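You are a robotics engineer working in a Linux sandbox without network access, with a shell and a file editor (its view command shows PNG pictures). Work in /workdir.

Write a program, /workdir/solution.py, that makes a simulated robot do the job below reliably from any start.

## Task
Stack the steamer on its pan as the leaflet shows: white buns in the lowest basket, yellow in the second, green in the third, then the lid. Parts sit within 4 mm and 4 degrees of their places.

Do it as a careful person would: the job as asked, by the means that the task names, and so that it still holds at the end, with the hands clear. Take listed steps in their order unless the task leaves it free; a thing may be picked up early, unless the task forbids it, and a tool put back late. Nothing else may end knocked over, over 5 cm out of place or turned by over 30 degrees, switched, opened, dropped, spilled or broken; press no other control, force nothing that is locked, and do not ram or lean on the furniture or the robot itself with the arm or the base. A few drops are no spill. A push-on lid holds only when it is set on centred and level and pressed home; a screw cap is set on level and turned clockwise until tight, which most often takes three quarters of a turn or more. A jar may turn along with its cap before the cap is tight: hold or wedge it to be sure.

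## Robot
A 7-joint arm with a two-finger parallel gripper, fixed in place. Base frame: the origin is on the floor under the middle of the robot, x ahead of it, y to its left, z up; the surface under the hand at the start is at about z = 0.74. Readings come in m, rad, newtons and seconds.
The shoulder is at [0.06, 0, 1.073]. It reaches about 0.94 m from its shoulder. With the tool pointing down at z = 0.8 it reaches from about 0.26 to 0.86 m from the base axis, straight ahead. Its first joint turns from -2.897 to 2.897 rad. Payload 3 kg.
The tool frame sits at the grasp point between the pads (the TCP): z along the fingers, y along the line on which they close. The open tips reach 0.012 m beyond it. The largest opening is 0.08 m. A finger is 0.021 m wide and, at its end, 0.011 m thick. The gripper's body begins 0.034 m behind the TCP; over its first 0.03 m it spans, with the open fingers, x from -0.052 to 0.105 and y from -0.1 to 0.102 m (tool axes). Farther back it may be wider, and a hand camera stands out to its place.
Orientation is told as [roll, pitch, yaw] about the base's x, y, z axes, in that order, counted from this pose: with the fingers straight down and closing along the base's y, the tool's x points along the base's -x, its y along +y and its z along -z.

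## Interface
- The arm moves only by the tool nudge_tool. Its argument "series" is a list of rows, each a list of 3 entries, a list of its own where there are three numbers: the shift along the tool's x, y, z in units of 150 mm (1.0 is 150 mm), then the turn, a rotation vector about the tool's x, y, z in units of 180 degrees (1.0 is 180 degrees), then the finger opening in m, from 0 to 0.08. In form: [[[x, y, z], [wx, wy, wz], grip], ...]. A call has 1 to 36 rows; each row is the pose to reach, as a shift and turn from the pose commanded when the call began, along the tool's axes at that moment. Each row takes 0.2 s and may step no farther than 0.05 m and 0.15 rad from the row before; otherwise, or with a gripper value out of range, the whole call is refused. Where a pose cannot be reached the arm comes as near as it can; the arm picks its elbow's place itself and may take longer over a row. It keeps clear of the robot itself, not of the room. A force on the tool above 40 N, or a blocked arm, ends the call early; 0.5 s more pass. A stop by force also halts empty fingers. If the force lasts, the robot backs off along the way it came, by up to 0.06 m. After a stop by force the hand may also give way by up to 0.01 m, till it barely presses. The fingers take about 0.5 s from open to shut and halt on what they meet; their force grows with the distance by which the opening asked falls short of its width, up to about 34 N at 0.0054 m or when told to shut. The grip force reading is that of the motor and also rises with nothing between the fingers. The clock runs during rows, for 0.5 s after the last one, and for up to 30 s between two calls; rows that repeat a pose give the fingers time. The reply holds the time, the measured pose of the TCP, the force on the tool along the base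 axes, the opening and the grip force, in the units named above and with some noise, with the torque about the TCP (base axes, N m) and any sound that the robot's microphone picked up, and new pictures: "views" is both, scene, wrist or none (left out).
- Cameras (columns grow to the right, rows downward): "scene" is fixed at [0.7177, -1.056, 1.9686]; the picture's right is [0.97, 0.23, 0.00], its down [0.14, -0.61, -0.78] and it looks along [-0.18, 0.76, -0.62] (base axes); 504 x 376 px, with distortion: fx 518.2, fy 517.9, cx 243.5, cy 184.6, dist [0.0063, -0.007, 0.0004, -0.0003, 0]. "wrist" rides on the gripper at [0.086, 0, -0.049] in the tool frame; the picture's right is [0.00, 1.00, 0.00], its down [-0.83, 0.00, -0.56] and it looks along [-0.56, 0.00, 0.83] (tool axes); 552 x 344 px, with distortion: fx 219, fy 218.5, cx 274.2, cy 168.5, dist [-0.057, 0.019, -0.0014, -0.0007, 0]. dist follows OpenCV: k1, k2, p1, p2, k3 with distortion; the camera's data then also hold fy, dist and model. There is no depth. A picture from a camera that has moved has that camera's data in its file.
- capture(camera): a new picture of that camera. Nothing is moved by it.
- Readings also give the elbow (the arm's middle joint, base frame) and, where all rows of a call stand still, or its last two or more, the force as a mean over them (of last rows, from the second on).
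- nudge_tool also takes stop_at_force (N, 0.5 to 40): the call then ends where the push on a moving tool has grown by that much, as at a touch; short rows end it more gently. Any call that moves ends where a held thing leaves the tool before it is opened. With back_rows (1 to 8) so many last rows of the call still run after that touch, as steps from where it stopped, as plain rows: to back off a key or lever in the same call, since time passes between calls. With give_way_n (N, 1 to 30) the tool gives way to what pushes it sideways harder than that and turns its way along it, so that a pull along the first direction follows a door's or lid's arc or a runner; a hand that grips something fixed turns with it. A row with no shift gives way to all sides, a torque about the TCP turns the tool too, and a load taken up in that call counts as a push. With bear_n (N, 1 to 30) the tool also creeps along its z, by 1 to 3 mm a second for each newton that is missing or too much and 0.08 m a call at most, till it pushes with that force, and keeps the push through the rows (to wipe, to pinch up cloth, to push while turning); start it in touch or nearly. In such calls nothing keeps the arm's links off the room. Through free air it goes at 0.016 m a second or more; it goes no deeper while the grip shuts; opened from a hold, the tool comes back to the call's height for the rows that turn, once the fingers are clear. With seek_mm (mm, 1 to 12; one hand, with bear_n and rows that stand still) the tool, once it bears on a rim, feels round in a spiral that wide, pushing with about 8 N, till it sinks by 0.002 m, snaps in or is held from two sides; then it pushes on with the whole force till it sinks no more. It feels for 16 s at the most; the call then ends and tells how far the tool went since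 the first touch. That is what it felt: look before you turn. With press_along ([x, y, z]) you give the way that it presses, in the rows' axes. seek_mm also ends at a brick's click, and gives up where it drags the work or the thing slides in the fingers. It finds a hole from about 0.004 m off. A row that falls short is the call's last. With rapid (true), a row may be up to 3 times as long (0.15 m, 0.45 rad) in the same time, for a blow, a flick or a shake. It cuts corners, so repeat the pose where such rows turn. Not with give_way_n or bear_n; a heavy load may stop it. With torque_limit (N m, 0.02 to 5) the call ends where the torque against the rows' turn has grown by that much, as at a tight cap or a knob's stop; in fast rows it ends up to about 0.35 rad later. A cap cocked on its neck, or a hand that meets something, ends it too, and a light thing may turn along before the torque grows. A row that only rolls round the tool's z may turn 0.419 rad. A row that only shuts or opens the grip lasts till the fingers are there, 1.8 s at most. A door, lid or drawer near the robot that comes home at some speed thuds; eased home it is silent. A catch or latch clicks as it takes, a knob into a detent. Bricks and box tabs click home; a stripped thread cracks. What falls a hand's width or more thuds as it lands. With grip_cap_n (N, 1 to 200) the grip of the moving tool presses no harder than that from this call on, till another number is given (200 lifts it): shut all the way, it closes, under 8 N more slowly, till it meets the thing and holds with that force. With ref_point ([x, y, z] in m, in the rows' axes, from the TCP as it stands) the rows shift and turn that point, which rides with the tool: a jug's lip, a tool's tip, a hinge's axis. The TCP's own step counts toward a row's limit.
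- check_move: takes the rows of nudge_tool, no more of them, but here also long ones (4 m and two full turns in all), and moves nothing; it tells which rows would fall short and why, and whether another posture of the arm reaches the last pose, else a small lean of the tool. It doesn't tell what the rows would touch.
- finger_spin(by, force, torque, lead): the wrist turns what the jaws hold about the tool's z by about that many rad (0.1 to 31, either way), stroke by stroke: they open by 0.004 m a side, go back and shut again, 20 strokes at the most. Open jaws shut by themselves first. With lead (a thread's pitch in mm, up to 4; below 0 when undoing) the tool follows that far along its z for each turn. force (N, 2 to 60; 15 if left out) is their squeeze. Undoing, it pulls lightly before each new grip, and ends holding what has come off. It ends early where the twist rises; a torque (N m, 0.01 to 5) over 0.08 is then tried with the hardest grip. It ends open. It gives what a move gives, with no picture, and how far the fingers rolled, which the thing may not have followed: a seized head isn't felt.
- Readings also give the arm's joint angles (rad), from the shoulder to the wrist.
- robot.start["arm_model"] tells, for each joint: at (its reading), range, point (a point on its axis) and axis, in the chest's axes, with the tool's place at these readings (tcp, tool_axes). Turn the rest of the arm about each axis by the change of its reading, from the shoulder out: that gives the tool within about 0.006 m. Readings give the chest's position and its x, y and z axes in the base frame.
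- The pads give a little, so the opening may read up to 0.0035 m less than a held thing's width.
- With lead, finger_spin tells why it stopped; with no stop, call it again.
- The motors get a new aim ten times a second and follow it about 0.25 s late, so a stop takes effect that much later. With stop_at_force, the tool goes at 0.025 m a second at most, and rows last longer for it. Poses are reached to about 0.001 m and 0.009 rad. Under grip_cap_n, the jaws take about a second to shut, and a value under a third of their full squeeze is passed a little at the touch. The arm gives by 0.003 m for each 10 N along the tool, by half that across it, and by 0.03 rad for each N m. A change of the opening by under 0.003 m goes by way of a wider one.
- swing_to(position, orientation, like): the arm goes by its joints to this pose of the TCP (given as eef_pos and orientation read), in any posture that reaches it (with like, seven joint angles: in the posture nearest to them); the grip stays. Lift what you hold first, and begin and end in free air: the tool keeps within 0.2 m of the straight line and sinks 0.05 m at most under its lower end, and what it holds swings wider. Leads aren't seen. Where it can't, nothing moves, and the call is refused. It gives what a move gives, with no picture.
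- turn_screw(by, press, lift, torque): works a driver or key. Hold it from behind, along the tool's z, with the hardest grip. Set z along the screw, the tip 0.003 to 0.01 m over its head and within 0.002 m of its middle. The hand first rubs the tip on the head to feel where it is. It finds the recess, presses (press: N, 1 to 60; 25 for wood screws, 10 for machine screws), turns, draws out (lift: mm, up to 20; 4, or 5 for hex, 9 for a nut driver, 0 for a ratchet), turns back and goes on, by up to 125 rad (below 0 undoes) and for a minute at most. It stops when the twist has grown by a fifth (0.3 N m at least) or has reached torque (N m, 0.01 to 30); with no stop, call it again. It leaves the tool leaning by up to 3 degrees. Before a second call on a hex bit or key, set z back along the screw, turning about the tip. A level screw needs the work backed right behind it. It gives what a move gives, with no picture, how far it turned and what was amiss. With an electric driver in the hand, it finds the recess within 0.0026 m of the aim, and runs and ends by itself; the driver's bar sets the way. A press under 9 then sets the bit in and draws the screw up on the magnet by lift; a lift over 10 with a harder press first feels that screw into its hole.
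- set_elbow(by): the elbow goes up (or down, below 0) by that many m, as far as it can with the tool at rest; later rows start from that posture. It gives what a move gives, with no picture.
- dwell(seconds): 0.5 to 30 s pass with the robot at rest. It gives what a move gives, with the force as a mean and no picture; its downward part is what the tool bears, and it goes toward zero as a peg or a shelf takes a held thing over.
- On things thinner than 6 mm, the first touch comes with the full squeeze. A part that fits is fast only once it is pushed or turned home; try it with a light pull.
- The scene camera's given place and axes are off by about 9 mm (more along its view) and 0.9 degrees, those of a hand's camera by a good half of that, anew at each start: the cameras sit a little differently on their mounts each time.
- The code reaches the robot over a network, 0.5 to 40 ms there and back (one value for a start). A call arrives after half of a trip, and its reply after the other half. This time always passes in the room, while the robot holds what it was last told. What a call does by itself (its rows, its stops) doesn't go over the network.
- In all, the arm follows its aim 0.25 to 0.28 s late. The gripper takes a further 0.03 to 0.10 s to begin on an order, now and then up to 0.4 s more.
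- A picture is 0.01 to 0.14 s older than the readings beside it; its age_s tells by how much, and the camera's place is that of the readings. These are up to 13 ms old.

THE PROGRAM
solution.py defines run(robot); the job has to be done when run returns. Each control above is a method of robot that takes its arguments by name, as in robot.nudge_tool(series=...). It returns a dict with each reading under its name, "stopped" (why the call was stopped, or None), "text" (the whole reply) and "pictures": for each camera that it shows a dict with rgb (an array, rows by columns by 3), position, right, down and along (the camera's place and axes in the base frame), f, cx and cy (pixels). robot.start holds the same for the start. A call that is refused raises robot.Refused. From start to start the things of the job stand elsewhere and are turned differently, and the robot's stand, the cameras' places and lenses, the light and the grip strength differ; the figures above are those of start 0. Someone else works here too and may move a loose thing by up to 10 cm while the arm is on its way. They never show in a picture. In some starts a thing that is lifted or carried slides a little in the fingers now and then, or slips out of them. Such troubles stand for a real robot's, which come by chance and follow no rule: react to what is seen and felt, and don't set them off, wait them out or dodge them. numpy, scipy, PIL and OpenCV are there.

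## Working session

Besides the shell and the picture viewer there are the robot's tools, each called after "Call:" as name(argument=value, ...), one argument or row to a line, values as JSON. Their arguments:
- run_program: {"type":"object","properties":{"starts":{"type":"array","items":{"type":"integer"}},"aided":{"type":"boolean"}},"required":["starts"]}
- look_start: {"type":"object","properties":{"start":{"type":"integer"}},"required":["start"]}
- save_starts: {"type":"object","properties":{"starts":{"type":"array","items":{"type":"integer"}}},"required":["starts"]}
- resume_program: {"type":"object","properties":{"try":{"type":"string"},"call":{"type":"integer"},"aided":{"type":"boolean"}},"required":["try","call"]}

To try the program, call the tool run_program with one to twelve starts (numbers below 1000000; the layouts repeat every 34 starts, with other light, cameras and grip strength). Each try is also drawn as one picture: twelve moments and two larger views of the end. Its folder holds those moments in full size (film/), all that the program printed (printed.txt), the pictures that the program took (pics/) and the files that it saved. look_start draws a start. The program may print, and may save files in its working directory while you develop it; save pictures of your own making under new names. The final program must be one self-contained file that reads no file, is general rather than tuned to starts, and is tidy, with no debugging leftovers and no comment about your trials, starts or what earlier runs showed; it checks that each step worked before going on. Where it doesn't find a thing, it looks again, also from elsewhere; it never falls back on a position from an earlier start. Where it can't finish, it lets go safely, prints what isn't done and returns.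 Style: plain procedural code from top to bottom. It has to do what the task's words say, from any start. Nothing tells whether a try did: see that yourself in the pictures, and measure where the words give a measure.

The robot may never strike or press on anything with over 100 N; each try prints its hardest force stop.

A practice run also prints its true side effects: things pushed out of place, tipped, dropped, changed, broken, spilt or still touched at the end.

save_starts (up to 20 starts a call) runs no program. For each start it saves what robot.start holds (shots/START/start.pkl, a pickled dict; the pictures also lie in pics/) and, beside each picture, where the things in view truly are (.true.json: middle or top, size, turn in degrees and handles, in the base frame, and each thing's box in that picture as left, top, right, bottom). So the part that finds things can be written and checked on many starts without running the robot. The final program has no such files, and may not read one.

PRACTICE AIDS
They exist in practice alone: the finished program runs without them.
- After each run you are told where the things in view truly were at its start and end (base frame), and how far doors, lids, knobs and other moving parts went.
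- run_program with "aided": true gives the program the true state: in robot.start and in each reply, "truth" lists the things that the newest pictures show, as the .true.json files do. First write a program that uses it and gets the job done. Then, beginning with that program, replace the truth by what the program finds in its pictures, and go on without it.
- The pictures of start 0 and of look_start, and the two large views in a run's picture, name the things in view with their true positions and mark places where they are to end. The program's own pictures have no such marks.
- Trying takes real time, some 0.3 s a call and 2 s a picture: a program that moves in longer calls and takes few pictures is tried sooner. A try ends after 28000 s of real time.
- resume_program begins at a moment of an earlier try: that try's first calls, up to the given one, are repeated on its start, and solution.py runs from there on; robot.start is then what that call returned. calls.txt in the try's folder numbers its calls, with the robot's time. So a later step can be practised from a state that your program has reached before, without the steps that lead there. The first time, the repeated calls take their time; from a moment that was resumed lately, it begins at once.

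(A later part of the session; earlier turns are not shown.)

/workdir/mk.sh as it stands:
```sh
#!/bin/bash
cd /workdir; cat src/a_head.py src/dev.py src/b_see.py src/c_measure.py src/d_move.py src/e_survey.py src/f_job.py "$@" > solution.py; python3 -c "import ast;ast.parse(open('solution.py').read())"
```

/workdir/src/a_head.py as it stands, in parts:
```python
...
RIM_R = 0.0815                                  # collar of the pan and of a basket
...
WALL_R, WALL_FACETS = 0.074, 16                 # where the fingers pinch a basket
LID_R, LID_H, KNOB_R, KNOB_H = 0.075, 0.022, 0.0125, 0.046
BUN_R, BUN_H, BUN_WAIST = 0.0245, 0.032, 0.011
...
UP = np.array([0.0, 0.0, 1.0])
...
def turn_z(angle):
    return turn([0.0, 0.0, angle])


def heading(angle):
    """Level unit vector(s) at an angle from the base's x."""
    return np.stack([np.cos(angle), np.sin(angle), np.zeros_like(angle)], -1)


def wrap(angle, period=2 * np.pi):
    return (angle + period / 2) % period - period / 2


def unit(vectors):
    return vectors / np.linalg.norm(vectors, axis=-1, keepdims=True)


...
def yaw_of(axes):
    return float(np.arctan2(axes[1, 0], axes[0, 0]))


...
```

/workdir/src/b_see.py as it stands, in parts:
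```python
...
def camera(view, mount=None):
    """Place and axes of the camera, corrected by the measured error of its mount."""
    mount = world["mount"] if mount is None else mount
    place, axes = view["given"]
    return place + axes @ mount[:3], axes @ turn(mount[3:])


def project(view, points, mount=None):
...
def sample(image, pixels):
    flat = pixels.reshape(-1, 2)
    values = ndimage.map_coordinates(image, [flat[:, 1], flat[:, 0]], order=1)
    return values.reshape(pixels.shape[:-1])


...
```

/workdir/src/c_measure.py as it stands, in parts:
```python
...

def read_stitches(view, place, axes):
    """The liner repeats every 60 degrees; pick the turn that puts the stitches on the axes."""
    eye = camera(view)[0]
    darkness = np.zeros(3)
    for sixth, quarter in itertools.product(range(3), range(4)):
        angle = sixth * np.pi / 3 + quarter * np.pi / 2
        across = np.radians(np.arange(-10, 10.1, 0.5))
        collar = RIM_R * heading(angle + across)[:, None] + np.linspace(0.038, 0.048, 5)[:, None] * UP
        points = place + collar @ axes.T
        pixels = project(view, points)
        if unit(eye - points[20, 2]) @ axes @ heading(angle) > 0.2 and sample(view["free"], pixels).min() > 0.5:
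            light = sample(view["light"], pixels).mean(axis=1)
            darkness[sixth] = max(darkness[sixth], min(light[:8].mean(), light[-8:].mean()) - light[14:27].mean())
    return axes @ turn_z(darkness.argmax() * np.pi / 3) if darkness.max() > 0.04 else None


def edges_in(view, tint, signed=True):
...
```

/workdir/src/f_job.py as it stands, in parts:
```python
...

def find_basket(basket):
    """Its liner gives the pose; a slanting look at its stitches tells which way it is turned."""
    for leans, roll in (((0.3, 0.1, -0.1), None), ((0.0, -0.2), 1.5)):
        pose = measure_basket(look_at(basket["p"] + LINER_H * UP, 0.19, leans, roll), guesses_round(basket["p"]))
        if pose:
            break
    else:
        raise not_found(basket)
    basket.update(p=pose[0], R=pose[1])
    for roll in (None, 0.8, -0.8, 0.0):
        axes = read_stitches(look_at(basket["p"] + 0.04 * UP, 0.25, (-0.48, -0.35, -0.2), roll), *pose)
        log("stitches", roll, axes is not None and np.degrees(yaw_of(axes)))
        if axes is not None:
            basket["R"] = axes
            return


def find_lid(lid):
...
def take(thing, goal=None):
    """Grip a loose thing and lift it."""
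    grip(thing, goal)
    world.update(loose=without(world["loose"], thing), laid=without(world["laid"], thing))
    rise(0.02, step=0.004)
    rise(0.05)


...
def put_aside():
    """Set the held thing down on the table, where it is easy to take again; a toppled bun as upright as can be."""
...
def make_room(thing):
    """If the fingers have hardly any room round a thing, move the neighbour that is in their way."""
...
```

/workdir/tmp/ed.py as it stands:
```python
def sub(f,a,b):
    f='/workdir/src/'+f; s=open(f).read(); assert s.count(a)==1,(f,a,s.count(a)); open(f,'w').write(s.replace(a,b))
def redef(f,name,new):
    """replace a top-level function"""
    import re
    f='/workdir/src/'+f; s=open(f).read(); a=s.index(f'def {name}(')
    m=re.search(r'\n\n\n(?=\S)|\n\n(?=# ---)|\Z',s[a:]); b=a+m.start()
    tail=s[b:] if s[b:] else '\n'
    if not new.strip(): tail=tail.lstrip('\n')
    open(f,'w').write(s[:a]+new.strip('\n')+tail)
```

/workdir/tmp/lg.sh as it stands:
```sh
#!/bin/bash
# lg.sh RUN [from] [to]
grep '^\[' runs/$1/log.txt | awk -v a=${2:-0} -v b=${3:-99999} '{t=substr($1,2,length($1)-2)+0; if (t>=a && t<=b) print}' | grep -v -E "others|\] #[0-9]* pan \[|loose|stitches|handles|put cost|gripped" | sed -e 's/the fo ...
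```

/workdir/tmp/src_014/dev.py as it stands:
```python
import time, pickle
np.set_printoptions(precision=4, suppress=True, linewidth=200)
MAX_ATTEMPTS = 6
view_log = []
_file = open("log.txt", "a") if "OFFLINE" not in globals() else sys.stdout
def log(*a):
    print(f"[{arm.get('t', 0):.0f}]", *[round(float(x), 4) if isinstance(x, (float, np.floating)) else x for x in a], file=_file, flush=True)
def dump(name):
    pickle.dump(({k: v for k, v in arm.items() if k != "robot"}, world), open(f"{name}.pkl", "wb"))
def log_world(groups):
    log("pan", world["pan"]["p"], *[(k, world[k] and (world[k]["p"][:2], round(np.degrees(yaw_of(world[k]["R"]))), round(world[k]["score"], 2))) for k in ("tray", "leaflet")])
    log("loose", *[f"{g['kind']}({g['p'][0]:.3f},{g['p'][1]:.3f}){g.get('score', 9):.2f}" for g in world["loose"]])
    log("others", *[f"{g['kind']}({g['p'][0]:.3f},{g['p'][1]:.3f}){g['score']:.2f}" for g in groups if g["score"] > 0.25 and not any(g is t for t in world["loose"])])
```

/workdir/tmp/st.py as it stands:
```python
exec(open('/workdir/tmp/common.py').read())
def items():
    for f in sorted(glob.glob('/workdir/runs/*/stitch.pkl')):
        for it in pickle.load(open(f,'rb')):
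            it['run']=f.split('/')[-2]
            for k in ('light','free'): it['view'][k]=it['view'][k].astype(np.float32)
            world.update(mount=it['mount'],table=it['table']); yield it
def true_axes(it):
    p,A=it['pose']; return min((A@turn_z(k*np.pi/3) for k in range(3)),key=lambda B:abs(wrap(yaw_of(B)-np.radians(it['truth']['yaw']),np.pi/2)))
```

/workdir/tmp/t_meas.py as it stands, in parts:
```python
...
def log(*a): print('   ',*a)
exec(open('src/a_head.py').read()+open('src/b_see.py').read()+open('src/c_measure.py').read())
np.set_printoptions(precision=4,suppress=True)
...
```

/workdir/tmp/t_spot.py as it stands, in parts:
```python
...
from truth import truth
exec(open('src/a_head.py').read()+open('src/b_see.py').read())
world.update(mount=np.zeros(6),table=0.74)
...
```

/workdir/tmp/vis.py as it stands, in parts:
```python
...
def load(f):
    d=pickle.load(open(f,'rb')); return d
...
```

```bash
cd /workdir && cat > tmp/e1.py <<'E'
import sys; sys.path.insert(0,'tmp')
from ed import *
redef('c_measure.py','read_stitches','''def read_stitches(view, place, axes):
    """The liner repeats every 60 degrees; pick the turn that puts the collar's triple stitches on the axes."""
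    eye = camera(view)[0]
    across = STITCH_PITCH / 2 * np.arange(-3, 4) + np.radians(np.arange(-1.5, 1.6, 0.5))[:, None]
    darkness = np.zeros(3)
    for sixth, quarter in itertools.product(range(3), range(4)):
        angle = sixth * np.pi / 3 + quarter * np.pi / 2
        collar = RIM_R * heading(angle + across)[:, :, None] + np.linspace(0.039, 0.047, 7)[:, None] * UP
        points = place + collar @ axes.T
        pixels = project(view, points)
        if unit(eye - points[3, 3, 3]) @ axes @ heading(angle) > 0.2 and sample(view["free"], pixels).min() > 0.5:
            light = sample(view["light"], pixels).mean(axis=2)
            lines = (light[:, :-1:2] + light[:, 2::2]) / 2 - light[:, 1::2]
            darkness[sixth] = max(darkness[sixth], lines.min(axis=1).max())
    return axes @ turn_z(darkness.argmax() * np.pi / 3) if darkness.max() > 0.06 else None
''')
sub('a_head.py','LID_R, LID_H,','STITCH_PITCH = np.radians(4.1)                  # between the three dark lines on each quarter of its collar\nLID_R, LID_H,')
sub('f_job.py','''    """Its liner gives the pose; a slanting look at its stitches tells which way it is turned."""''',
'''    """Its liner gives the pose; a slanting look at its stitches tells which way it is turned. True if they showed."""''')
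sub('f_job.py','for roll in (None, 0.8, -0.8, 0.0):','for roll in (None, 0.8, -0.8, 2.0, 0.0):')
sub('f_job.py','''            basket["R"] = axes
            return
''','''            basket["R"] = axes
            return True
    return False
''')
sub('f_job.py','''    find_basket(basket)
    make_room(basket)
    seat, turns''','''    turn_known = find_basket(basket)
    make_room(basket)
    if not turn_known:
        take(basket)
        put_aside()
        return
    seat, turns''')
E
python3 tmp/e1.py; cat > tmp/q.py <<'E'
exec(open('/workdir/tmp/st.py').read())
s=''
for it in items():
    r=read_stitches(it['view'],*it['pose']); s+='-' if r is None else '.' if abs(wrap(yaw_of(r)-yaw_of(true_axes(it)),np.pi/2))<.1 else 'X'
print(s)
E
python3 tmp/q.py | tail -3; python3 tmp/acc.py 040 2>&1 | cut -c1-220; for r in 159 161 162 164 166 168; do echo == $r; grep -B3 "TROUBLE.*\(not where\|no room\|met some\|missed\)" runs/040_start$r/log.txt | grep -v "others\|^--\| pan \|inspect" | cut -c1-190 | head -12; done
```

```text
...........................................................................................-
040_start159 pan moved 0.0 B1.0 w0.5 w1.0 w0.5 B1.0 y0.5 y0.5 y0.5 B1.0 g0.5 g0.5 y0.7/1 B1.4 g1.1 g0.5
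040_start160 pan moved 0.0 B1.0/-60 w1.1 w0.5 w1.0 B1.0 y0.5 y1.5 y1.0 B1.4 g1.2 g1.5 g0.8 B1.0 g0.5 g1.0 g0.2
040_start161 pan moved 0.0 B1.0 w0.8 w3.3 w1.8 B1.4 y1.6 y1.3 y1.2 B2.2 g1.6 g1.3 g1.4 B2.0 g2.6 g0.3 g1.2 L1.0/2 L2.0/2
040_start162 pan moved 0.0 B0.0 w0.9 w0.9 w0.6 B1.0 y1.4 y1.1 y1.6 B1.0 g0.9 g1.1 g0.6 B1.0 g1.4 g1.5 g0.6 L1.0 L1.0
040_start163 pan moved 0.0 B0.0 w0.5 w1.4 w0.7 B1.0 y0.5 y1.4 y0.5 B0.0 g0.5 g0.7 g0.5 B1.0 g0.5 g1.4 g0.8 L0.0 L1.4
040_start164 pan moved 0.0 B0.0 w0.4 w1.4 w1.1 B1.0 y0.7 y0.9 y1.1 B1.0 g1.8 g1.3 g1.1 B1.0 g0.8 g0.6 g1.5
040_start166 pan moved 0.0 B1.4 w0.9 w0.6 w1.3 B1.0 y0.7 y0.6 y1.3 B0.0 g0.7 g0.9 g0.3 B1.0 g2.0 g1.6 g1.1 L1.0 L1.0
040_start168 pan moved 0.0 B0.0 w0.5 w0.7 w0.5 B1.4 y3.2 y1.6 y2.7 B0.0/1 g1.1 g0.5 g1.4 B1.0 g1.1 g1.3 g0.7 L0.0/1 L1.4/1
== 159
[125] #65 seen basket [0.0122 0.4127 0.7397] moved [-0.0002 -0.0002 -0.0003] []
[129] #69 stopped stopped in row 5: the force on the tool changed by as much as was asked; the commanded pos [0.0143 0.4878 0.8039] [-0.1, -0.7, 0.9] 4
[130] #72 stopped stopped in row 3: the force on the tool changed by as much as was asked; the commanded pos [0.0143 0.4869 0.8039] [0.1, -0.1, 0.1] 4
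[130] #72 TROUBLE the fingers met something on the way to the basket
[395] #224 seen white [0.2434 0.4205 0.8228] moved [-0.0069 -0.0101 -0.0199] [(0.64, 0.0, 0.65, 0, 0, 0.81, 35, 75)]
[395] #224 grip white 12.957 [0.0002 0.     0.0246] 180.0 35.0 0.055
[402] #227 seen white [0.2506 0.4303 0.8427] moved [0.0071 0.0098 0.0199] [(0.5, 0.0, 0.94, 152, -135)]
[402] #227 TROUBLE the white bun is not where it was
[596] #328 grip white 3.623 [-0.0024  0.0066  0.0213] -70.0 5.7296 0.066
[601] #331 seen white [-0.0249  0.4226  0.7642] moved [ 0.0131 -0.018   0.0244] [(0.26, 0.18, 0.58, 93, 150, 0.53, 65, 165)]
[601] #331 grip white 2.2132 [-0.0056  0.      0.0152] 180.0 52.893 0.066
[609] #334 TROUBLE the white bun is not where it was
== 161
[285] #176 grip white 17.2716 [-0.0034  0.0027  0.0055] -92.626 141.3983 0.055
[306] #180 seen white [ 0.3985 -0.1872  0.8129] moved [ 0.0092  0.0002 -0.0305] [(0.69, 0.0, 0.83, 0, 0)]
[306] #180 TROUBLE the fingers have no room round the white bun
[342] #207 grip white 16.5134 [-0.0039  0.0026  0.0057] -83.7149 138.6528 0.055
[365] #211 seen white [ 0.398  -0.1875  0.8129] moved [ 0.0086  0.0009 -0.0305] [(0.68, 0.0, 0.81, 0, 0)]
[365] #211 TROUBLE the fingers have no room round the white bun
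[1461] #846 touch [ 0.0002 -0.0003  0.0032]
[1470] #853 grip green 3.9274 [ 0.0046 -0.0039  0.022 ] 140.0 0.0 0.066
[1481] #859 TROUBLE the green bun is not where it was
[1626] #934 stopped stopped in row 4: the force on the tool changed by as much as was asked; the commanded pos [ 0.711  -0.3753  0.7719] [0.3, 0.5, 0.1] 2
[1626] #934 touch [0.0005 0.     0.0007]
[1633] #938 grip green 3.3912 [0.007  0.0012 0.0213] -170.0 5.7296 0.066
== 162
[154] #81 grip white 6.4306 [-0.0056 -0.0008  0.0152] 167.5969 53.5919 0.066
[164] #86 seen white [0.3729 0.3987 0.7685] moved [-0.001   0.0016  0.    ] [(0.68, 0.0, 0.62, 93, -165, 0.69, 122, -165)]
[176] #89 closed 0.0 [-0.0021  0.0006  0.0009]
[177] #90 TROUBLE the fingers missed the white bun
[787] #461 grip yellow 4.0356 [0.0071 0.     0.0213] 180.0 5.7296 0.066
[796] #465 TROUBLE the yellow bun is not where it was
[889] #515 stopped stopped in row 6: the force on the tool changed by as much as was asked; the commanded pos [0.5468 0.2912 0.7706] [0.0, -0.6, 0.6] 2
[889] #515 touch [ 0.0001 -0.     -0.0001]
[896] #519 grip yellow 3.6242 [-0.0061  0.0035  0.0213] -30.0 5.7296 0.066
[904] #523 TROUBLE the yellow bun is not where it was
== 164
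[288] #167 touch [-0.0002  0.0004  0.0002]
[297] #174 grip white 3.8917 [ 0.006 -0.     0.022] -0.0 0.0 0.066
[306] #178 TROUBLE the white bun is not where it was
[398] #227 stopped stopped in row 4: the force on the tool changed by as much as was asked; the commanded pos [0.6408 0.1633 0.7709] [-0.3, 0.3, 0.4] 2
[398] #227 touch [-0.0001  0.      0.0011]
[405] #231 grip white 3.528 [ 0.0039 -0.0046  0.022 ] -50.0 0.0 0.066
[410] #234 TROUBLE the white bun is not where it was
[1059] #625 lid [0.5105 0.6166 0.7402] 0.0 0.2456
[1062] #628 lid [0.5037 0.6217 0.7402] 0.0 0.2542
[1062] #628 TROUBLE the lid is not where it was
[1106] #661 lid [0.5105 0.6158 0.7402] 0.0 0.3273
[1108] #664 lid [0.5032 0.6224 0.7402] 0.0 0.2807
== 166
[1042] #621 stopped stopped in row 4: the force on the tool changed by as much as was asked; the commanded pos [0.7339 0.3988 0.7705] [-1.0, 0.0, -0.9] 2
[1042] #621 touch [-0.0001 -0.0002  0.0005]
[1049] #625 grip green 3.8644 [-0.003  -0.0052  0.022 ] -120.0 0.0 0.066
[1055] #628 TROUBLE the green bun is not where it was
[1244] #733 stopped stopped in row 4: the force on the tool changed by as much as was asked; the commanded pos [0.3793 0.6442 0.7706] [-1.1, -0.2, -0.2] 2
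[1244] #733 touch [0.0008 0.0001 0.0008]
[1250] #737 grip green 3.7901 [ 0.0059 -0.001   0.022 ] 170.0 0.0 0.066
[1255] #740 TROUBLE the green bun is not where it was
[1340] #789 stopped stopped in row 5: the force on the tool changed by as much as was asked; the commanded pos [0.382  0.6429 0.7712] [-0.2, 0.1, -0.3] 2
[1340] #789 touch [0.0004 0.0004 0.0004]
[1346] #793 grip green 3.701 [ 0.0039 -0.0046  0.022 ] -50.0 0.0 0.066
[1352] #796 TROUBLE the green bun is not where it was
== 168
[588] #340 grip yellow 17.2692 [-0.0034 -0.0027  0.0055] 92.626 141.3983 0.055
[592] #343 seen yellow [0.2514 0.3696 0.881 ] moved [ 0.0051  0.0023 -0.0061] [(0.62, 0.0, 0.88, 93, -150)]
[592] #343 grip yellow 25.4296 [-0.0069 -0.0006  0.0103] 98.3017 95.8499 0.055
[596] #346 TROUBLE the yellow bun is not where it was
```

```bash
cd /workdir && cat > tmp/tr.py <<'E'
import pickle,sys,numpy as np
run,name,x,y,a,b=sys.argv[1:7]; last=None
f=open(f'/workdir/runs/{run}/record.pkl','rb')
while True:
    try: r=pickle.load(f)
    except EOFError: break
    t=r['reply'].get('truth') or []
    t=t['things'] if isinstance(t,dict) else t
    t=[(k['centre'],k.get('yaw'),k.get('tilt')) for k in t if name in k['name'] and 'centre' in k and np.hypot(k['centre'][0]-float(x),k['centre'][1]-float(y))<0.11]
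    if t and t!=last and int(a)<=r['n']<=int(b): print(r['n'],r['by'][1:4],t); last=t
E
python3 tmp/tr.py 040_start159 basket 0.012 0.41 0 110 | cut -c1-200; python3 tmp/tr.py 040_start162 white 0.38 0.41 0 140 | cut -c1-200; W=170 tmp/lg.sh 040_start162 140 260
```

```text
1 ['swing', 'travel', 'view_from'] [([0.012, 0.408, 0.766], 11.0, 0)]
57 ['swing', 'travel', 'grip'] [([0.063, 0.404, 0.766], 10.0, 0)]
67 ['glide', 'creep', 'grip'] [([0.063, 0.404, 0.766], 11.0, 0)]
70 ['glide', 'creep', 'grip'] [([0.064, 0.404, 0.766], 11.0, 0)]
1 ['swing', 'travel', 'view_from'] [([0.392, 0.418, 0.76], 67.0, 0)]
79 ['swing', 'travel', 'grip'] [([0.414, 0.44, 0.76], 65.0, 0)]
80 ['photo', 'grip', 'take'] [([0.45, 0.475, 0.76], 63.0, 0)]
125 ['set_grip', 'grip', 'take'] [([0.451, 0.475, 0.76], 63.0, 0)]
128 ['glide', 'rise', 'take'] [([0.45, 0.475, 0.78], 63.0, 0)]
129 ['glide', 'rise', 'take'] [([0.449, 0.475, 0.83], 64.0, 0)]
130 ['swing', 'put', 'add_bun'] [([0.449, 0.475, 0.862], 64.0, 0)]
131 ['swing', 'put', 'add_bun'] [([0.449, 0.474, 0.894], 64.0, 0)]
132 ['swing', 'put', 'add_bun'] [([0.449, 0.474, 0.893], 64.0, 0)]
134 ['swing', 'put', 'add_bun'] [([0.333, 0.469, 0.897], 71.0, 0)]
[146] #77 placed basket [-0.0008 0.0006 -0. ] 0.2108
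[146] #77 grip white 5.7459 [ 0.0059 -0.001 0.022 ] -10.0 0.0 0.066
[154] #81 seen white [0.3739 0.3971 0.7685] moved [-0.0186 -0.0203 0.0244] [(0.32, 0.13, 0.64, 93, 60, 0.6, 122, 0)]
[154] #81 grip white 6.4306 [-0.0056 -0.0008 0.0152] 167.5969 53.5919 0.066
[164] #86 seen white [0.3729 0.3987 0.7685] moved [-0.001 0.0016 0. ] [(0.68, 0.0, 0.62, 93, -165, 0.69, 122, -165)]
[176] #89 closed 0.0 [-0.0021 0.0006 0.0009]
[177] #90 TROUBLE the fingers missed the white bun
[208] #118 grip white 3.6494 [-0.001 -0.0059 0.022 ] -100.0 0.0 0.066
[226] #122 seen white [0.4498 0.4752 0.744 ] moved [-0.0009 0.0007 0. ] [(1.0, 0.38)]
[232] #125 closed 0.0456 [ 0.0008 -0.0003 -0.0005]
[243] #135 DROP white [0.2549 0.4401 0.9005] stack [0.2381 0.4012 0.74 ] 1
[244] #138 TROUBLE test drop of white
[252] #143 inspect white [0.2515 0.4357 0.8124] 0.0165 [(0.78, 0.49), (0.5, 0.17, 0.54, 93, 150, 0.56, 122, -90)]
```

```bash
cd /workdir && ls && wc -l src/*.py && cat mk.sh
```

```text
lib0.py
mk.sh
pics
runs
shots
solution.py
src
start0
tmp
  130 src/a_head.py
  231 src/b_see.py
  302 src/c_measure.py
  314 src/d_move.py
   29 src/dev.py
  152 src/e_survey.py
  608 src/f_job.py
 1766 total
#!/bin/bash
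cd /workdir; cat src/a_head.py src/dev.py src/b_see.py src/c_measure.py src/d_move.py src/e_survey.py src/f_job.py "$@" > solution.py; python3 -c "import ast;ast.parse(open('solution.py').read())"
```

```bash
cd /workdir && cat src/a_head.py src/dev.py src/b_see.py
```

```text
"""Stack the steamer on its pan as the leaflet shows.

Pan, basket, three white buns, basket, three yellow buns, basket, three green buns, lid.
Everything is found with the hand camera. Lengths are in m, angles in rad.
"""
import contextlib
import itertools

import cv2
import numpy as np
from scipy import ndimage
from scipy.optimize import least_squares
from scipy.spatial.transform import Rotation

# The parts. Heights count from a part's underside.
RIM_R = 0.0815                                  # collar of the pan and of a basket
PAN_H, PAN_SEAT = 0.070, 0.062
HANDLE_R, HANDLE_H = 0.1035, 0.047
BASKET_H, BASKET_SEAT, LINER_H = 0.052, 0.044, 0.0104
WALL_R, WALL_FACETS = 0.074, 16                 # where the fingers pinch a basket
STITCH_PITCH = np.radians(4.1)                  # between the three dark lines on each quarter of its collar
LID_R, LID_H, KNOB_R, KNOB_H = 0.075, 0.022, 0.0125, 0.046
BUN_R, BUN_H, BUN_WAIST = 0.0245, 0.032, 0.011
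BUN_RING = 0.0365                               # the buns' distance from a basket's middle
TRAY_HALF, TRAY_H, TRAY_FLOOR = 0.1125, 0.012, 0.004
LEAFLET_HALF, LEAFLET_H, LEAFLET_LEAN = 0.21, 0.265, np.radians(30)
COLOURS = ("white", "yellow", "green")
KINDS = ("basket", "lid", "green", "yellow", "white")
LINER_HOLES = np.array([[0.0, 0.0, LINER_H]] + [
    [r * np.cos(2 * np.pi * i / n), r * np.sin(2 * np.pi * i / n), LINER_H]
    for r, n in ((0.0182, 6), (0.0351, 12), (0.052, 18)) for i in range(n)])
BUN_PROFILE = np.array([                        # (radius, height)
    (0.0175, 0), (0.0207, 0.0015), (0.0224, 0.004), (0.0237, 0.007), (0.0239, 0.011), (0.0234, 0.015),
    (0.0221, 0.019), (0.0192, 0.023), (0.0152, 0.0265), (0.0095, 0.0295), (0.004, 0.031)])
BUN_RESTS = np.radians([93, 152, 180])          # tilts at which a toppled bun stays
BUN_LEANS = np.radians([35, 65, 122])           # and those between, where something props it
PLEATS, PLEAT_TWIST = 12, 20.0                  # on a bun's top; the twist is in rad for each m of radius
TINTS = {"white": (1 / 3, 1 / 3, 1 / 3), "yellow": (0.5, 0.5, -1), "green": (-0.8, 1.6, -0.8)}

# The robot.
TOOL_DOWN = np.diag([-1.0, 1.0, -1.0])
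UP = np.array([0.0, 0.0, 1.0])
OPEN = 0.08
BUN_GRIPS = (                                   # a bun's waist in the tool's x and z, and what that grip costs
    (0.006, 0.007, 0), (0.006, 0.011, 0.3), (0.006, 0.014, 3), (0.0105, 0.011, 3), (0.0135, 0.011, 6))
MAST, MAST_R = np.array([-0.18, 0.17]), 0.03    # the pole on the robot's stand
CLEAR_OF_MAST = 1.7                             # up to this turn of the first joint
CAMERA_AT = np.array([0.086, 0.0, -0.049])
CAMERA_ALONG = np.array([-0.5607, 0.0, 0.828])
UPPER_ARM, FOREARM, ELBOW_KINK = 0.316, 0.384, 0.0825
WRIST_BACK, WRIST_ASIDE = 0.207, 0.088
SPAN_MIN, SPAN_MAX = 0.226, 0.7155              # from the shoulder to the wrist
JOINTS_MIN = np.array([-2.7, -1.6, -2.7, 0.2, -1.6, 0.2, -3.52])
JOINTS_MAX = np.array([2.7, 1.6, 2.7, 3.0, 1.6, 3.0, 1.95])
HAND_BALLS = np.array(                          # (x, y, z, radius) in the tool's axes
    [(0, 0.054, -0.077, 0.054), (0, -0.052, -0.08, 0.051), (0, 0, -0.095, 0.055)]
    + [(0, 0, z, 0.06) for z in (-0.14, -0.18, -0.22, -0.26)] + [(0.088, 0, -0.06, 0.024)])
HAND_CORNERS = np.array(                        # points on the hand's underside and sides
    [(x, y, -0.034) for x in np.linspace(-0.032, 0.032, 5) for y in np.linspace(-0.102, 0.102, 9)]
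    + [(x, y, z) for x in (-0.032, 0.032) for y in (-0.102, 0.102) for z in (-0.05, -0.07, -0.1, -0.125)]
    + [(x, y, z) for x, z in ((-0.044, -0.0415), (-0.056, -0.0415), (-0.056, -0.06), (-0.056, -0.085), (0.05, -0.048),
                              (0.07, -0.048), (0.09, -0.048), (0.106, -0.048)) for y in (-0.022, 0.022)])
FOREARM_BALLS = np.array(                       # from the wrist: y along its hinge, z along the forearm
    [(0, -0.012, 0, 0.066), (0, 0.035, 0, 0.066), (0, 0.075, 0, 0.072), (0, 0.08, -0.06, 0.06),
     (0, 0.075, -0.12, 0.06), (0, 0.04, -0.18, 0.07), (0, 0, -0.24, 0.075), (0, 0, -0.3, 0.075)])

MAX_STALLS = 14                                 # steps without headway before the program gives up

arm = {}                                        # the robot and its latest readings
world = {}                                      # what has been found so far


class Trouble(Exception):
    """A step went wrong; the program looks again and tries anew."""


# ---------------------------------------------------------------- geometry

def turn(vector):
    return Rotation.from_rotvec(vector).as_matrix()


def turn_z(angle):
    return turn([0.0, 0.0, angle])


def heading(angle):
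    """Level unit vector(s) at an angle from the base's x."""
    return np.stack([np.cos(angle), np.sin(angle), np.zeros_like(angle)], -1)


def wrap(angle, period=2 * np.pi):
    return (angle + period / 2) % period - period / 2


def unit(vectors):
    return vectors / np.linalg.norm(vectors, axis=-1, keepdims=True)


def apart(a, b):
    """Level distance."""
    return float(np.hypot(a[0] - b[0], a[1] - b[1]))


def azimuth_of(place):
    """Direction of a place as seen from the shoulder."""
    return float(np.arctan2(place[1] - arm["shoulder"][1], place[0] - arm["shoulder"][0]))


def yaw_of(axes):
    return float(np.arctan2(axes[1, 0], axes[0, 0]))


def tilt_of(axes):
    return float(np.arccos(np.clip(axes[2, 2], -1, 1)))


def circle(radius, height, count=72):
    return radius * heading(np.arange(count) * 2 * np.pi / count) + height * UP


def all_turns(count, axes=np.eye(3)):
    """The axes, turned about the upright in even steps."""
    return Rotation.from_rotvec(np.arange(count)[:, None] * 2 * np.pi / count * UP).as_matrix() @ axes


def tool_axes(yaw, lean=0.0):
    """The tool pointing down; a lean above 0 raises the camera's side."""
    return turn_z(yaw) @ TOOL_DOWN @ turn([0.0, lean, 0.0])

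import time, pickle
np.set_printoptions(precision=4, suppress=True, linewidth=200)
view_log = []
_file = open("log.txt", "a") if "OFFLINE" not in globals() else sys.stdout
def log(*a):
    print(f"[{arm.get('t', 0):.0f}] #{arm.get('n', 0)}", *[round(float(x), 4) if isinstance(x, (float, np.floating)) else x for x in a], file=_file, flush=True)
def dump(name):
    pickle.dump(({k: v for k, v in arm.items() if k != "robot"}, world), open(f"{name}.pkl", "wb"))
def log_world(groups):
    log("pan", world["pan"]["p"], *[(k, world[k] and (world[k]["p"][:2], round(np.degrees(yaw_of(world[k]["R"]))), round(world[k]["score"], 2))) for k in ("tray", "leaflet")])
    log("loose", *[f"{g['kind']}({g['p'][0]:.3f},{g['p'][1]:.3f}){g.get('score', 9):.2f}" for g in world["loose"]])
    log("others", *[f"{g['kind']}({g['p'][0]:.3f},{g['p'][1]:.3f}){g['score']:.2f}" for g in groups if g["score"] > 0.25 and not any(g is t for t in world["loose"])])
import copy, sys
class Recorder:
    def __init__(self, robot):
        self.robot, self.start, self.Refused, self.n, self.file = robot, robot.start, robot.Refused, 0, open("record.pkl", "ab")
    def __getattr__(self, name):
        def call(**k):
            reply = getattr(self.robot, name)(**k); self.n += 1; arm["n"] = self.n
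            frame, names = sys._getframe(1), []
            while frame and frame.f_code.co_name != "run": names.append(frame.f_code.co_name); frame = frame.f_back
            row = {"n": self.n, "name": name, "by": names, "reply": {a: b for a, b in reply.items() if a not in ("pictures", "text")}}
            if name == "capture": row.update(arm={a: b for a, b in arm.items() if a != "robot"}, world=world)
            else: row["args"] = k
            if "truth" in reply: arm["truth"] = reply["truth"]
            pickle.dump(row, self.file); self.file.flush()
            if reply.get("stopped") and k.get("stop_at_force") != 2 and name != "capture": self.capture(camera="wrist"); self.capture(camera="scene")
            return reply
        return call

# ---------------------------------------------------------------- pictures

def white_balance(picture):
    """Gains that take out the colour cast of a picture from above, in which the least warm parts are grey."""
    rgb = blur(picture["rgb"].astype(np.float32), 2)
    red, green, blue = rgb[(rgb.max(axis=2) < 245) & (rgb.mean(axis=2) > 30)].T + 1
    return np.float32([np.percentile(green / red, 75), 1, np.percentile(green / blue, 25)])


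def make_view(picture, tcp, opening):
    """A hand camera picture as log brightness and colour ratios, with the fingers masked."""
    raw = picture["rgb"].astype(np.float32)
    rgb = raw * world["gains"]
    glare = np.clip((raw.max(axis=2) - 243) / 12, 0, 1)
    logs = np.log(rgb + glare[..., None] * (raw - rgb) + 6)
    left, _, right = np.linalg.svd(np.array([picture[k] for k in ("right", "down", "along")]).T)
    axes = left @ right
    tool = axes @ np.array([[0, 1, 0], [-CAMERA_ALONG[2], 0, CAMERA_ALONG[0]], CAMERA_ALONG])
    view = {
        "tool": tool,
        "rgb": rgb,
        "given": (tcp + tool @ CAMERA_AT, axes),
        "lens": np.array([[picture["f"], 0, picture["cx"]], [0, picture["fy"], picture["cy"]], [0, 0, 1]]),
        "dist": np.array(picture["dist"], float),
        "light": np.log(rgb.mean(axis=2) + 6),
        "red": logs[..., 0] - logs[..., 1],
        "yellow": logs[..., 1] - logs[..., 2],
        "glare": glare,
    }
    free = np.zeros(rgb.shape[:2], np.uint8)
    free[2:-2, 2:-2] = 1
    for side in (-1, 1):
        corners = [(x, side * (opening / 2 + y), z) for x in (-0.014, 0.014)
                   for y, z in ((-0.003, 0.015), (0.014, 0.015), (-0.003, -0.05), (0.034, -0.05))]
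        pixels = project(view, tcp + np.array(corners) @ tool.T)
        cv2.fillConvexPoly(free, cv2.convexHull(np.round(pixels).astype(np.int32)), 0)
    view["free"] = free.astype(np.float32)
    return view


def camera(view, mount=None):
    """Place and axes of the camera, corrected by the measured error of its mount."""
    mount = world["mount"] if mount is None else mount
    place, axes = view["given"]
    return place + axes @ mount[:3], axes @ turn(mount[3:])


def project(view, points, mount=None):
    place, axes = camera(view, mount)
    local = (points - place) @ axes
    depth = np.maximum(local[..., 2], 1e-3)
    x, y = np.clip(local[..., 0] / depth, -4, 4), np.clip(local[..., 1] / depth, -4, 4)
    k1, k2, p1, p2, k3 = view["dist"]
    r2 = x * x + y * y
    scale = 1 + np.minimum(r2, 3) * (k1 + np.minimum(r2, 3) * (k2 + np.minimum(r2, 3) * k3))
    bent = np.stack([x * scale + 2 * p1 * x * y + p2 * (r2 + 2 * x * x),
                     y * scale + p1 * (r2 + 2 * y * y) + 2 * p2 * x * y], -1)
    return bent * np.diag(view["lens"])[:2] + view["lens"][:2, 2]


def sample(image, pixels):
    flat = pixels.reshape(-1, 2)
    values = ndimage.map_coordinates(image, [flat[:, 1], flat[:, 0]], order=1)
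    return values.reshape(pixels.shape[:-1])


def plane_grid(middle, half, step, axes=np.eye(3)):
    """Points of a square patch of a plane; rows run along its y, columns along its x."""
    ticks = np.arange(-round(half / step), round(half / step) + 1) * step
    return middle + ticks[None, :, None] * axes[:, 0] + ticks[:, None, None] * axes[:, 1]


def patch(middle, half, axes=np.eye(3)):
    """Places to try, a millimetre apart."""
    return plane_grid(middle, half, 0.001, axes).reshape(-1, 3)


def flatten(view, grid, *channels):
    """The picture's channels as they would lie on the grid's plane."""
    pixels = project(view, grid).astype(np.float32)
    return [cv2.remap(view[name], pixels, None, cv2.INTER_LINEAR, borderMode=cv2.BORDER_REPLICATE)
            for name in channels]


def blur(image, sigma):
    return cv2.GaussianBlur(image, (0, 0), sigma)


def ring_mean(image, inner, outer, step, weight=None):
    """Mean over a ring round each cell, optionally weighted by a function of the angle."""
    ticks = np.arange(-int(outer / step) - 1, int(outer / step) + 2) * step
    x, y = np.meshgrid(ticks, ticks)
    ring = ((np.hypot(x, y) >= inner) & (np.hypot(x, y) <= outer)).astype(np.float32)
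    kernel = ring / ring.sum() * (weight(np.arctan2(y, x)) if weight else 1)
    return cv2.filter2D(image, -1, kernel.astype(np.float32))


def peaks(score, least, size):
    cells = np.argwhere((score == ndimage.maximum_filter(score, size)) & (score > least))
    return sorted(map(tuple, cells), key=lambda cell: -score[cell])


def tan_share(red, yellow):
    """How much a colour is that of bamboo, from 0 to 1."""
    return np.clip((yellow - 0.16) / 0.14, 0, 1) * np.clip((1.05 - yellow) / 0.15, 0, 1) * (red > -0.03)


def bun_colour(view, pixels):
    """The kind of bun that has the colour seen at these pixels, if any."""
    plain = sample(view["glare"], pixels) < 0.3
    pixels = pixels[plain] if plain.mean() > 0.15 else pixels
    red, yellow = (np.median(sample(view[name], pixels)) for name in ("red", "yellow"))
    if yellow < 0.28:
        return "white" if abs(red) < 0.16 else None
    if red < -0.07:
        return "green" if yellow > 0.35 else None
    return "yellow" if yellow > 0.72 and red < 0.45 else None


# ---------------------------------------------------------------- finding things from above

def spot_things(view, level):
    """Rough places of the pan, baskets, lid and buns that stand at this level: (kind, place, score)."""
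    step = 0.0025
    eye = camera(view)[0]
    half = min(0.6, 1.25 * (eye[2] - level))
    found = []

    def layer(height):
        grid = plane_grid(np.array([eye[0], eye[1], level + height]), half, step)
        return (grid, *flatten(view, grid, "light", "red", "yellow", "free"))

    def note(kind, point, score):
        if apart(point, eye) < half and apart(point, (0, 0)) > 0.25:
            found.append((kind, np.array([point[0], point[1], level]), float(score)))

    grid, light, red, yellow, free = layer(BASKET_H)
    tan = tan_share(red, yellow) * free
    score = ring_mean(tan, 0.071, 0.080, step) - 0.7 * ring_mean(tan + 0.5 - 0.5 * free, 0.085, 0.092, step)
    hollow = 1 - ring_mean(tan, 0, 0.066, step)
    for cell in peaks(score * (hollow > 0.25), 0.45, 31):
        note("basket", grid[cell], score[cell])

    grid, light, red, yellow, free = layer(LID_H)
    tan = tan_share(red, yellow) * free
    filled = ring_mean(tan, 0, 0.072, step)
    score = filled - ring_mean(tan + 0.5 - 0.5 * free, 0.079, 0.088, step)
    for cell in peaks(score * (filled > 0.85), 0.45, 31):
        note("lid", grid[cell], score[cell])

    grid, light, red, yellow, free = layer(PAN_H)
    gy, gx = np.gradient(blur(light, 0.7))
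    power = gx * gx + gy * gy + 0.03 ** 2
    grey = free * (blur(yellow, 1) < 0.25)
    score = (ring_mean(grey * (gx * gx - gy * gy) / power, 0.072, 0.083, step, lambda a: np.cos(2 * a))
             + ring_mean(grey * 2 * gx * gy / power, 0.072, 0.083, step, lambda a: np.sin(2 * a)))
    for cell in peaks(score * (ring_mean(grey, 0.06, 0.08, step) > 0.8), 0.3, 31):
        note("pan", grid[cell], score[cell])

    grid, light, red, yellow, free = layer(BUN_H / 2)
    whole = ring_mean(free, 0, BUN_R, step) > 0.95
    for channel, scale, kinds in ((yellow, 0.5, COLOURS[1:]), (light, 0.4, COLOURS[:1])):
        soft = blur(channel, 1)
        around = np.sort([np.roll(soft, (round(-y / step), round(-x / step)), (0, 1))
                          for x, y, _ in circle(0.034, 0, 12)], axis=0)
        inside = ring_mean(channel, 0, 0.019, step)
        rise = np.minimum(inside - around[-3], 2 * (inside - around[-2]) + 0.1) / scale
        for cell in peaks(np.where(whole & (rise > 0.3), ring_mean(channel, 0, BUN_R, step), -9), -8, 13):
            colour = bun_colour(view, project(view, grid[cell] + circle(0.011, 0, 16)))
            if colour in kinds:
                note(colour, grid[cell], min(rise[cell], 1))
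    return found


def mosaic(views, height, step):
    """Brightness on a level plane round the pan, blended from all views; NaN where unseen."""
    grid = plane_grid(world["pan"]["p"] + height * UP, 0.7, step)
    total, weights = 0, 0
    for view in views:
        view["inside"] = cv2.distanceTransform(view["free"].astype(np.uint8), cv2.DIST_L2, 3)
        light, inside = flatten(view, grid, "light", "inside")
        steepness = -unit(grid - camera(view)[0])[..., 2]
        weight = np.minimum(inside, 40) * steepness ** 8
        total, weights = total + weight * (light - np.median(view["light"])), weights + weight
    return grid, np.where(weights > 0.05, total / np.maximum(weights, 1e-6), np.nan).astype(np.float32)


def match_outline(views, edges, yaws, step):
    """Best (score, place, yaw) of a shape given by edges: (height, brighter point, darker point)."""
    margin = int(0.3 / step)
    layers = {height: mosaic(views, height, step) for height in {edge[0] for edge in edges}}
    grid = layers[edges[0][0]][0]
    padded = {height: np.pad(light, margin, constant_values=np.nan) for height, (_, light) in layers.items()}

    def shifted(height, point, yaw):
        column, row = margin + np.round(turn_z(yaw)[:2, :2] @ point / step).astype(int)
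        return padded[height][row:row + len(grid), column:column + len(grid)]

    best = (-1, None, None)
    for yaw in yaws:
        score = np.zeros(grid.shape[:2], np.float32)
        for height, bright, dark in edges:
            contrast = shifted(height, bright, yaw) - shifted(height, dark, yaw)
            score += cv2.patchNaNs(np.clip(contrast, -0.3, 0.3), 0.05)
        score = blur(score, 0.8) / (0.3 * len(edges))
        cell = np.unravel_index(score.argmax(), score.shape)
        if score[cell] > best[0]:
            best = (float(score[cell]), np.array([*grid[cell][:2], world["table"]]), float(yaw))
    return best


def find_tray(views):
    """The tray, by its dark square rim."""
    edges = [(TRAY_H, turn_z(side)[:2, :2] @ [TRAY_HALF + 0.005, along], turn_z(side)[:2, :2] @ [TRAY_HALF - 0.003, along])
             for side in np.arange(4) * np.pi / 2 for along in np.linspace(-0.095, 0.095, 7)]
    score, place, yaw = match_outline(views, edges, np.radians(np.arange(0, 90, 2)), 0.0025)
    return {"p": place, "R": turn_z(yaw), "score": score} if score > 0.6 else None


def find_leaflet(views):
    """The middle of the leaflet's lower edge; the leaflet leans back along its x."""
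    edges = [(0, np.array([0.008, along]), np.array([-0.008, along])) for along in np.linspace(-0.195, 0.195, 10)]
    for height, side in itertools.product((0, 0.025, 0.05, 0.075, 0.1), (-1, 1)):
        back = max(height * np.tan(LEAFLET_LEAN), 0.01)
        edges.append((height, np.array([back, side * (LEAFLET_HALF - 0.006)]),
                      np.array([back, side * (LEAFLET_HALF + 0.012)])))
    yaws = azimuth_of(world["pan"]["p"]) + np.radians(np.arange(-60, 61, 2))
    score, place, yaw = match_outline(views, edges, yaws, 0.005)
    return {"p": place, "R": turn_z(yaw), "score": score} if score > 0.6 else None
```

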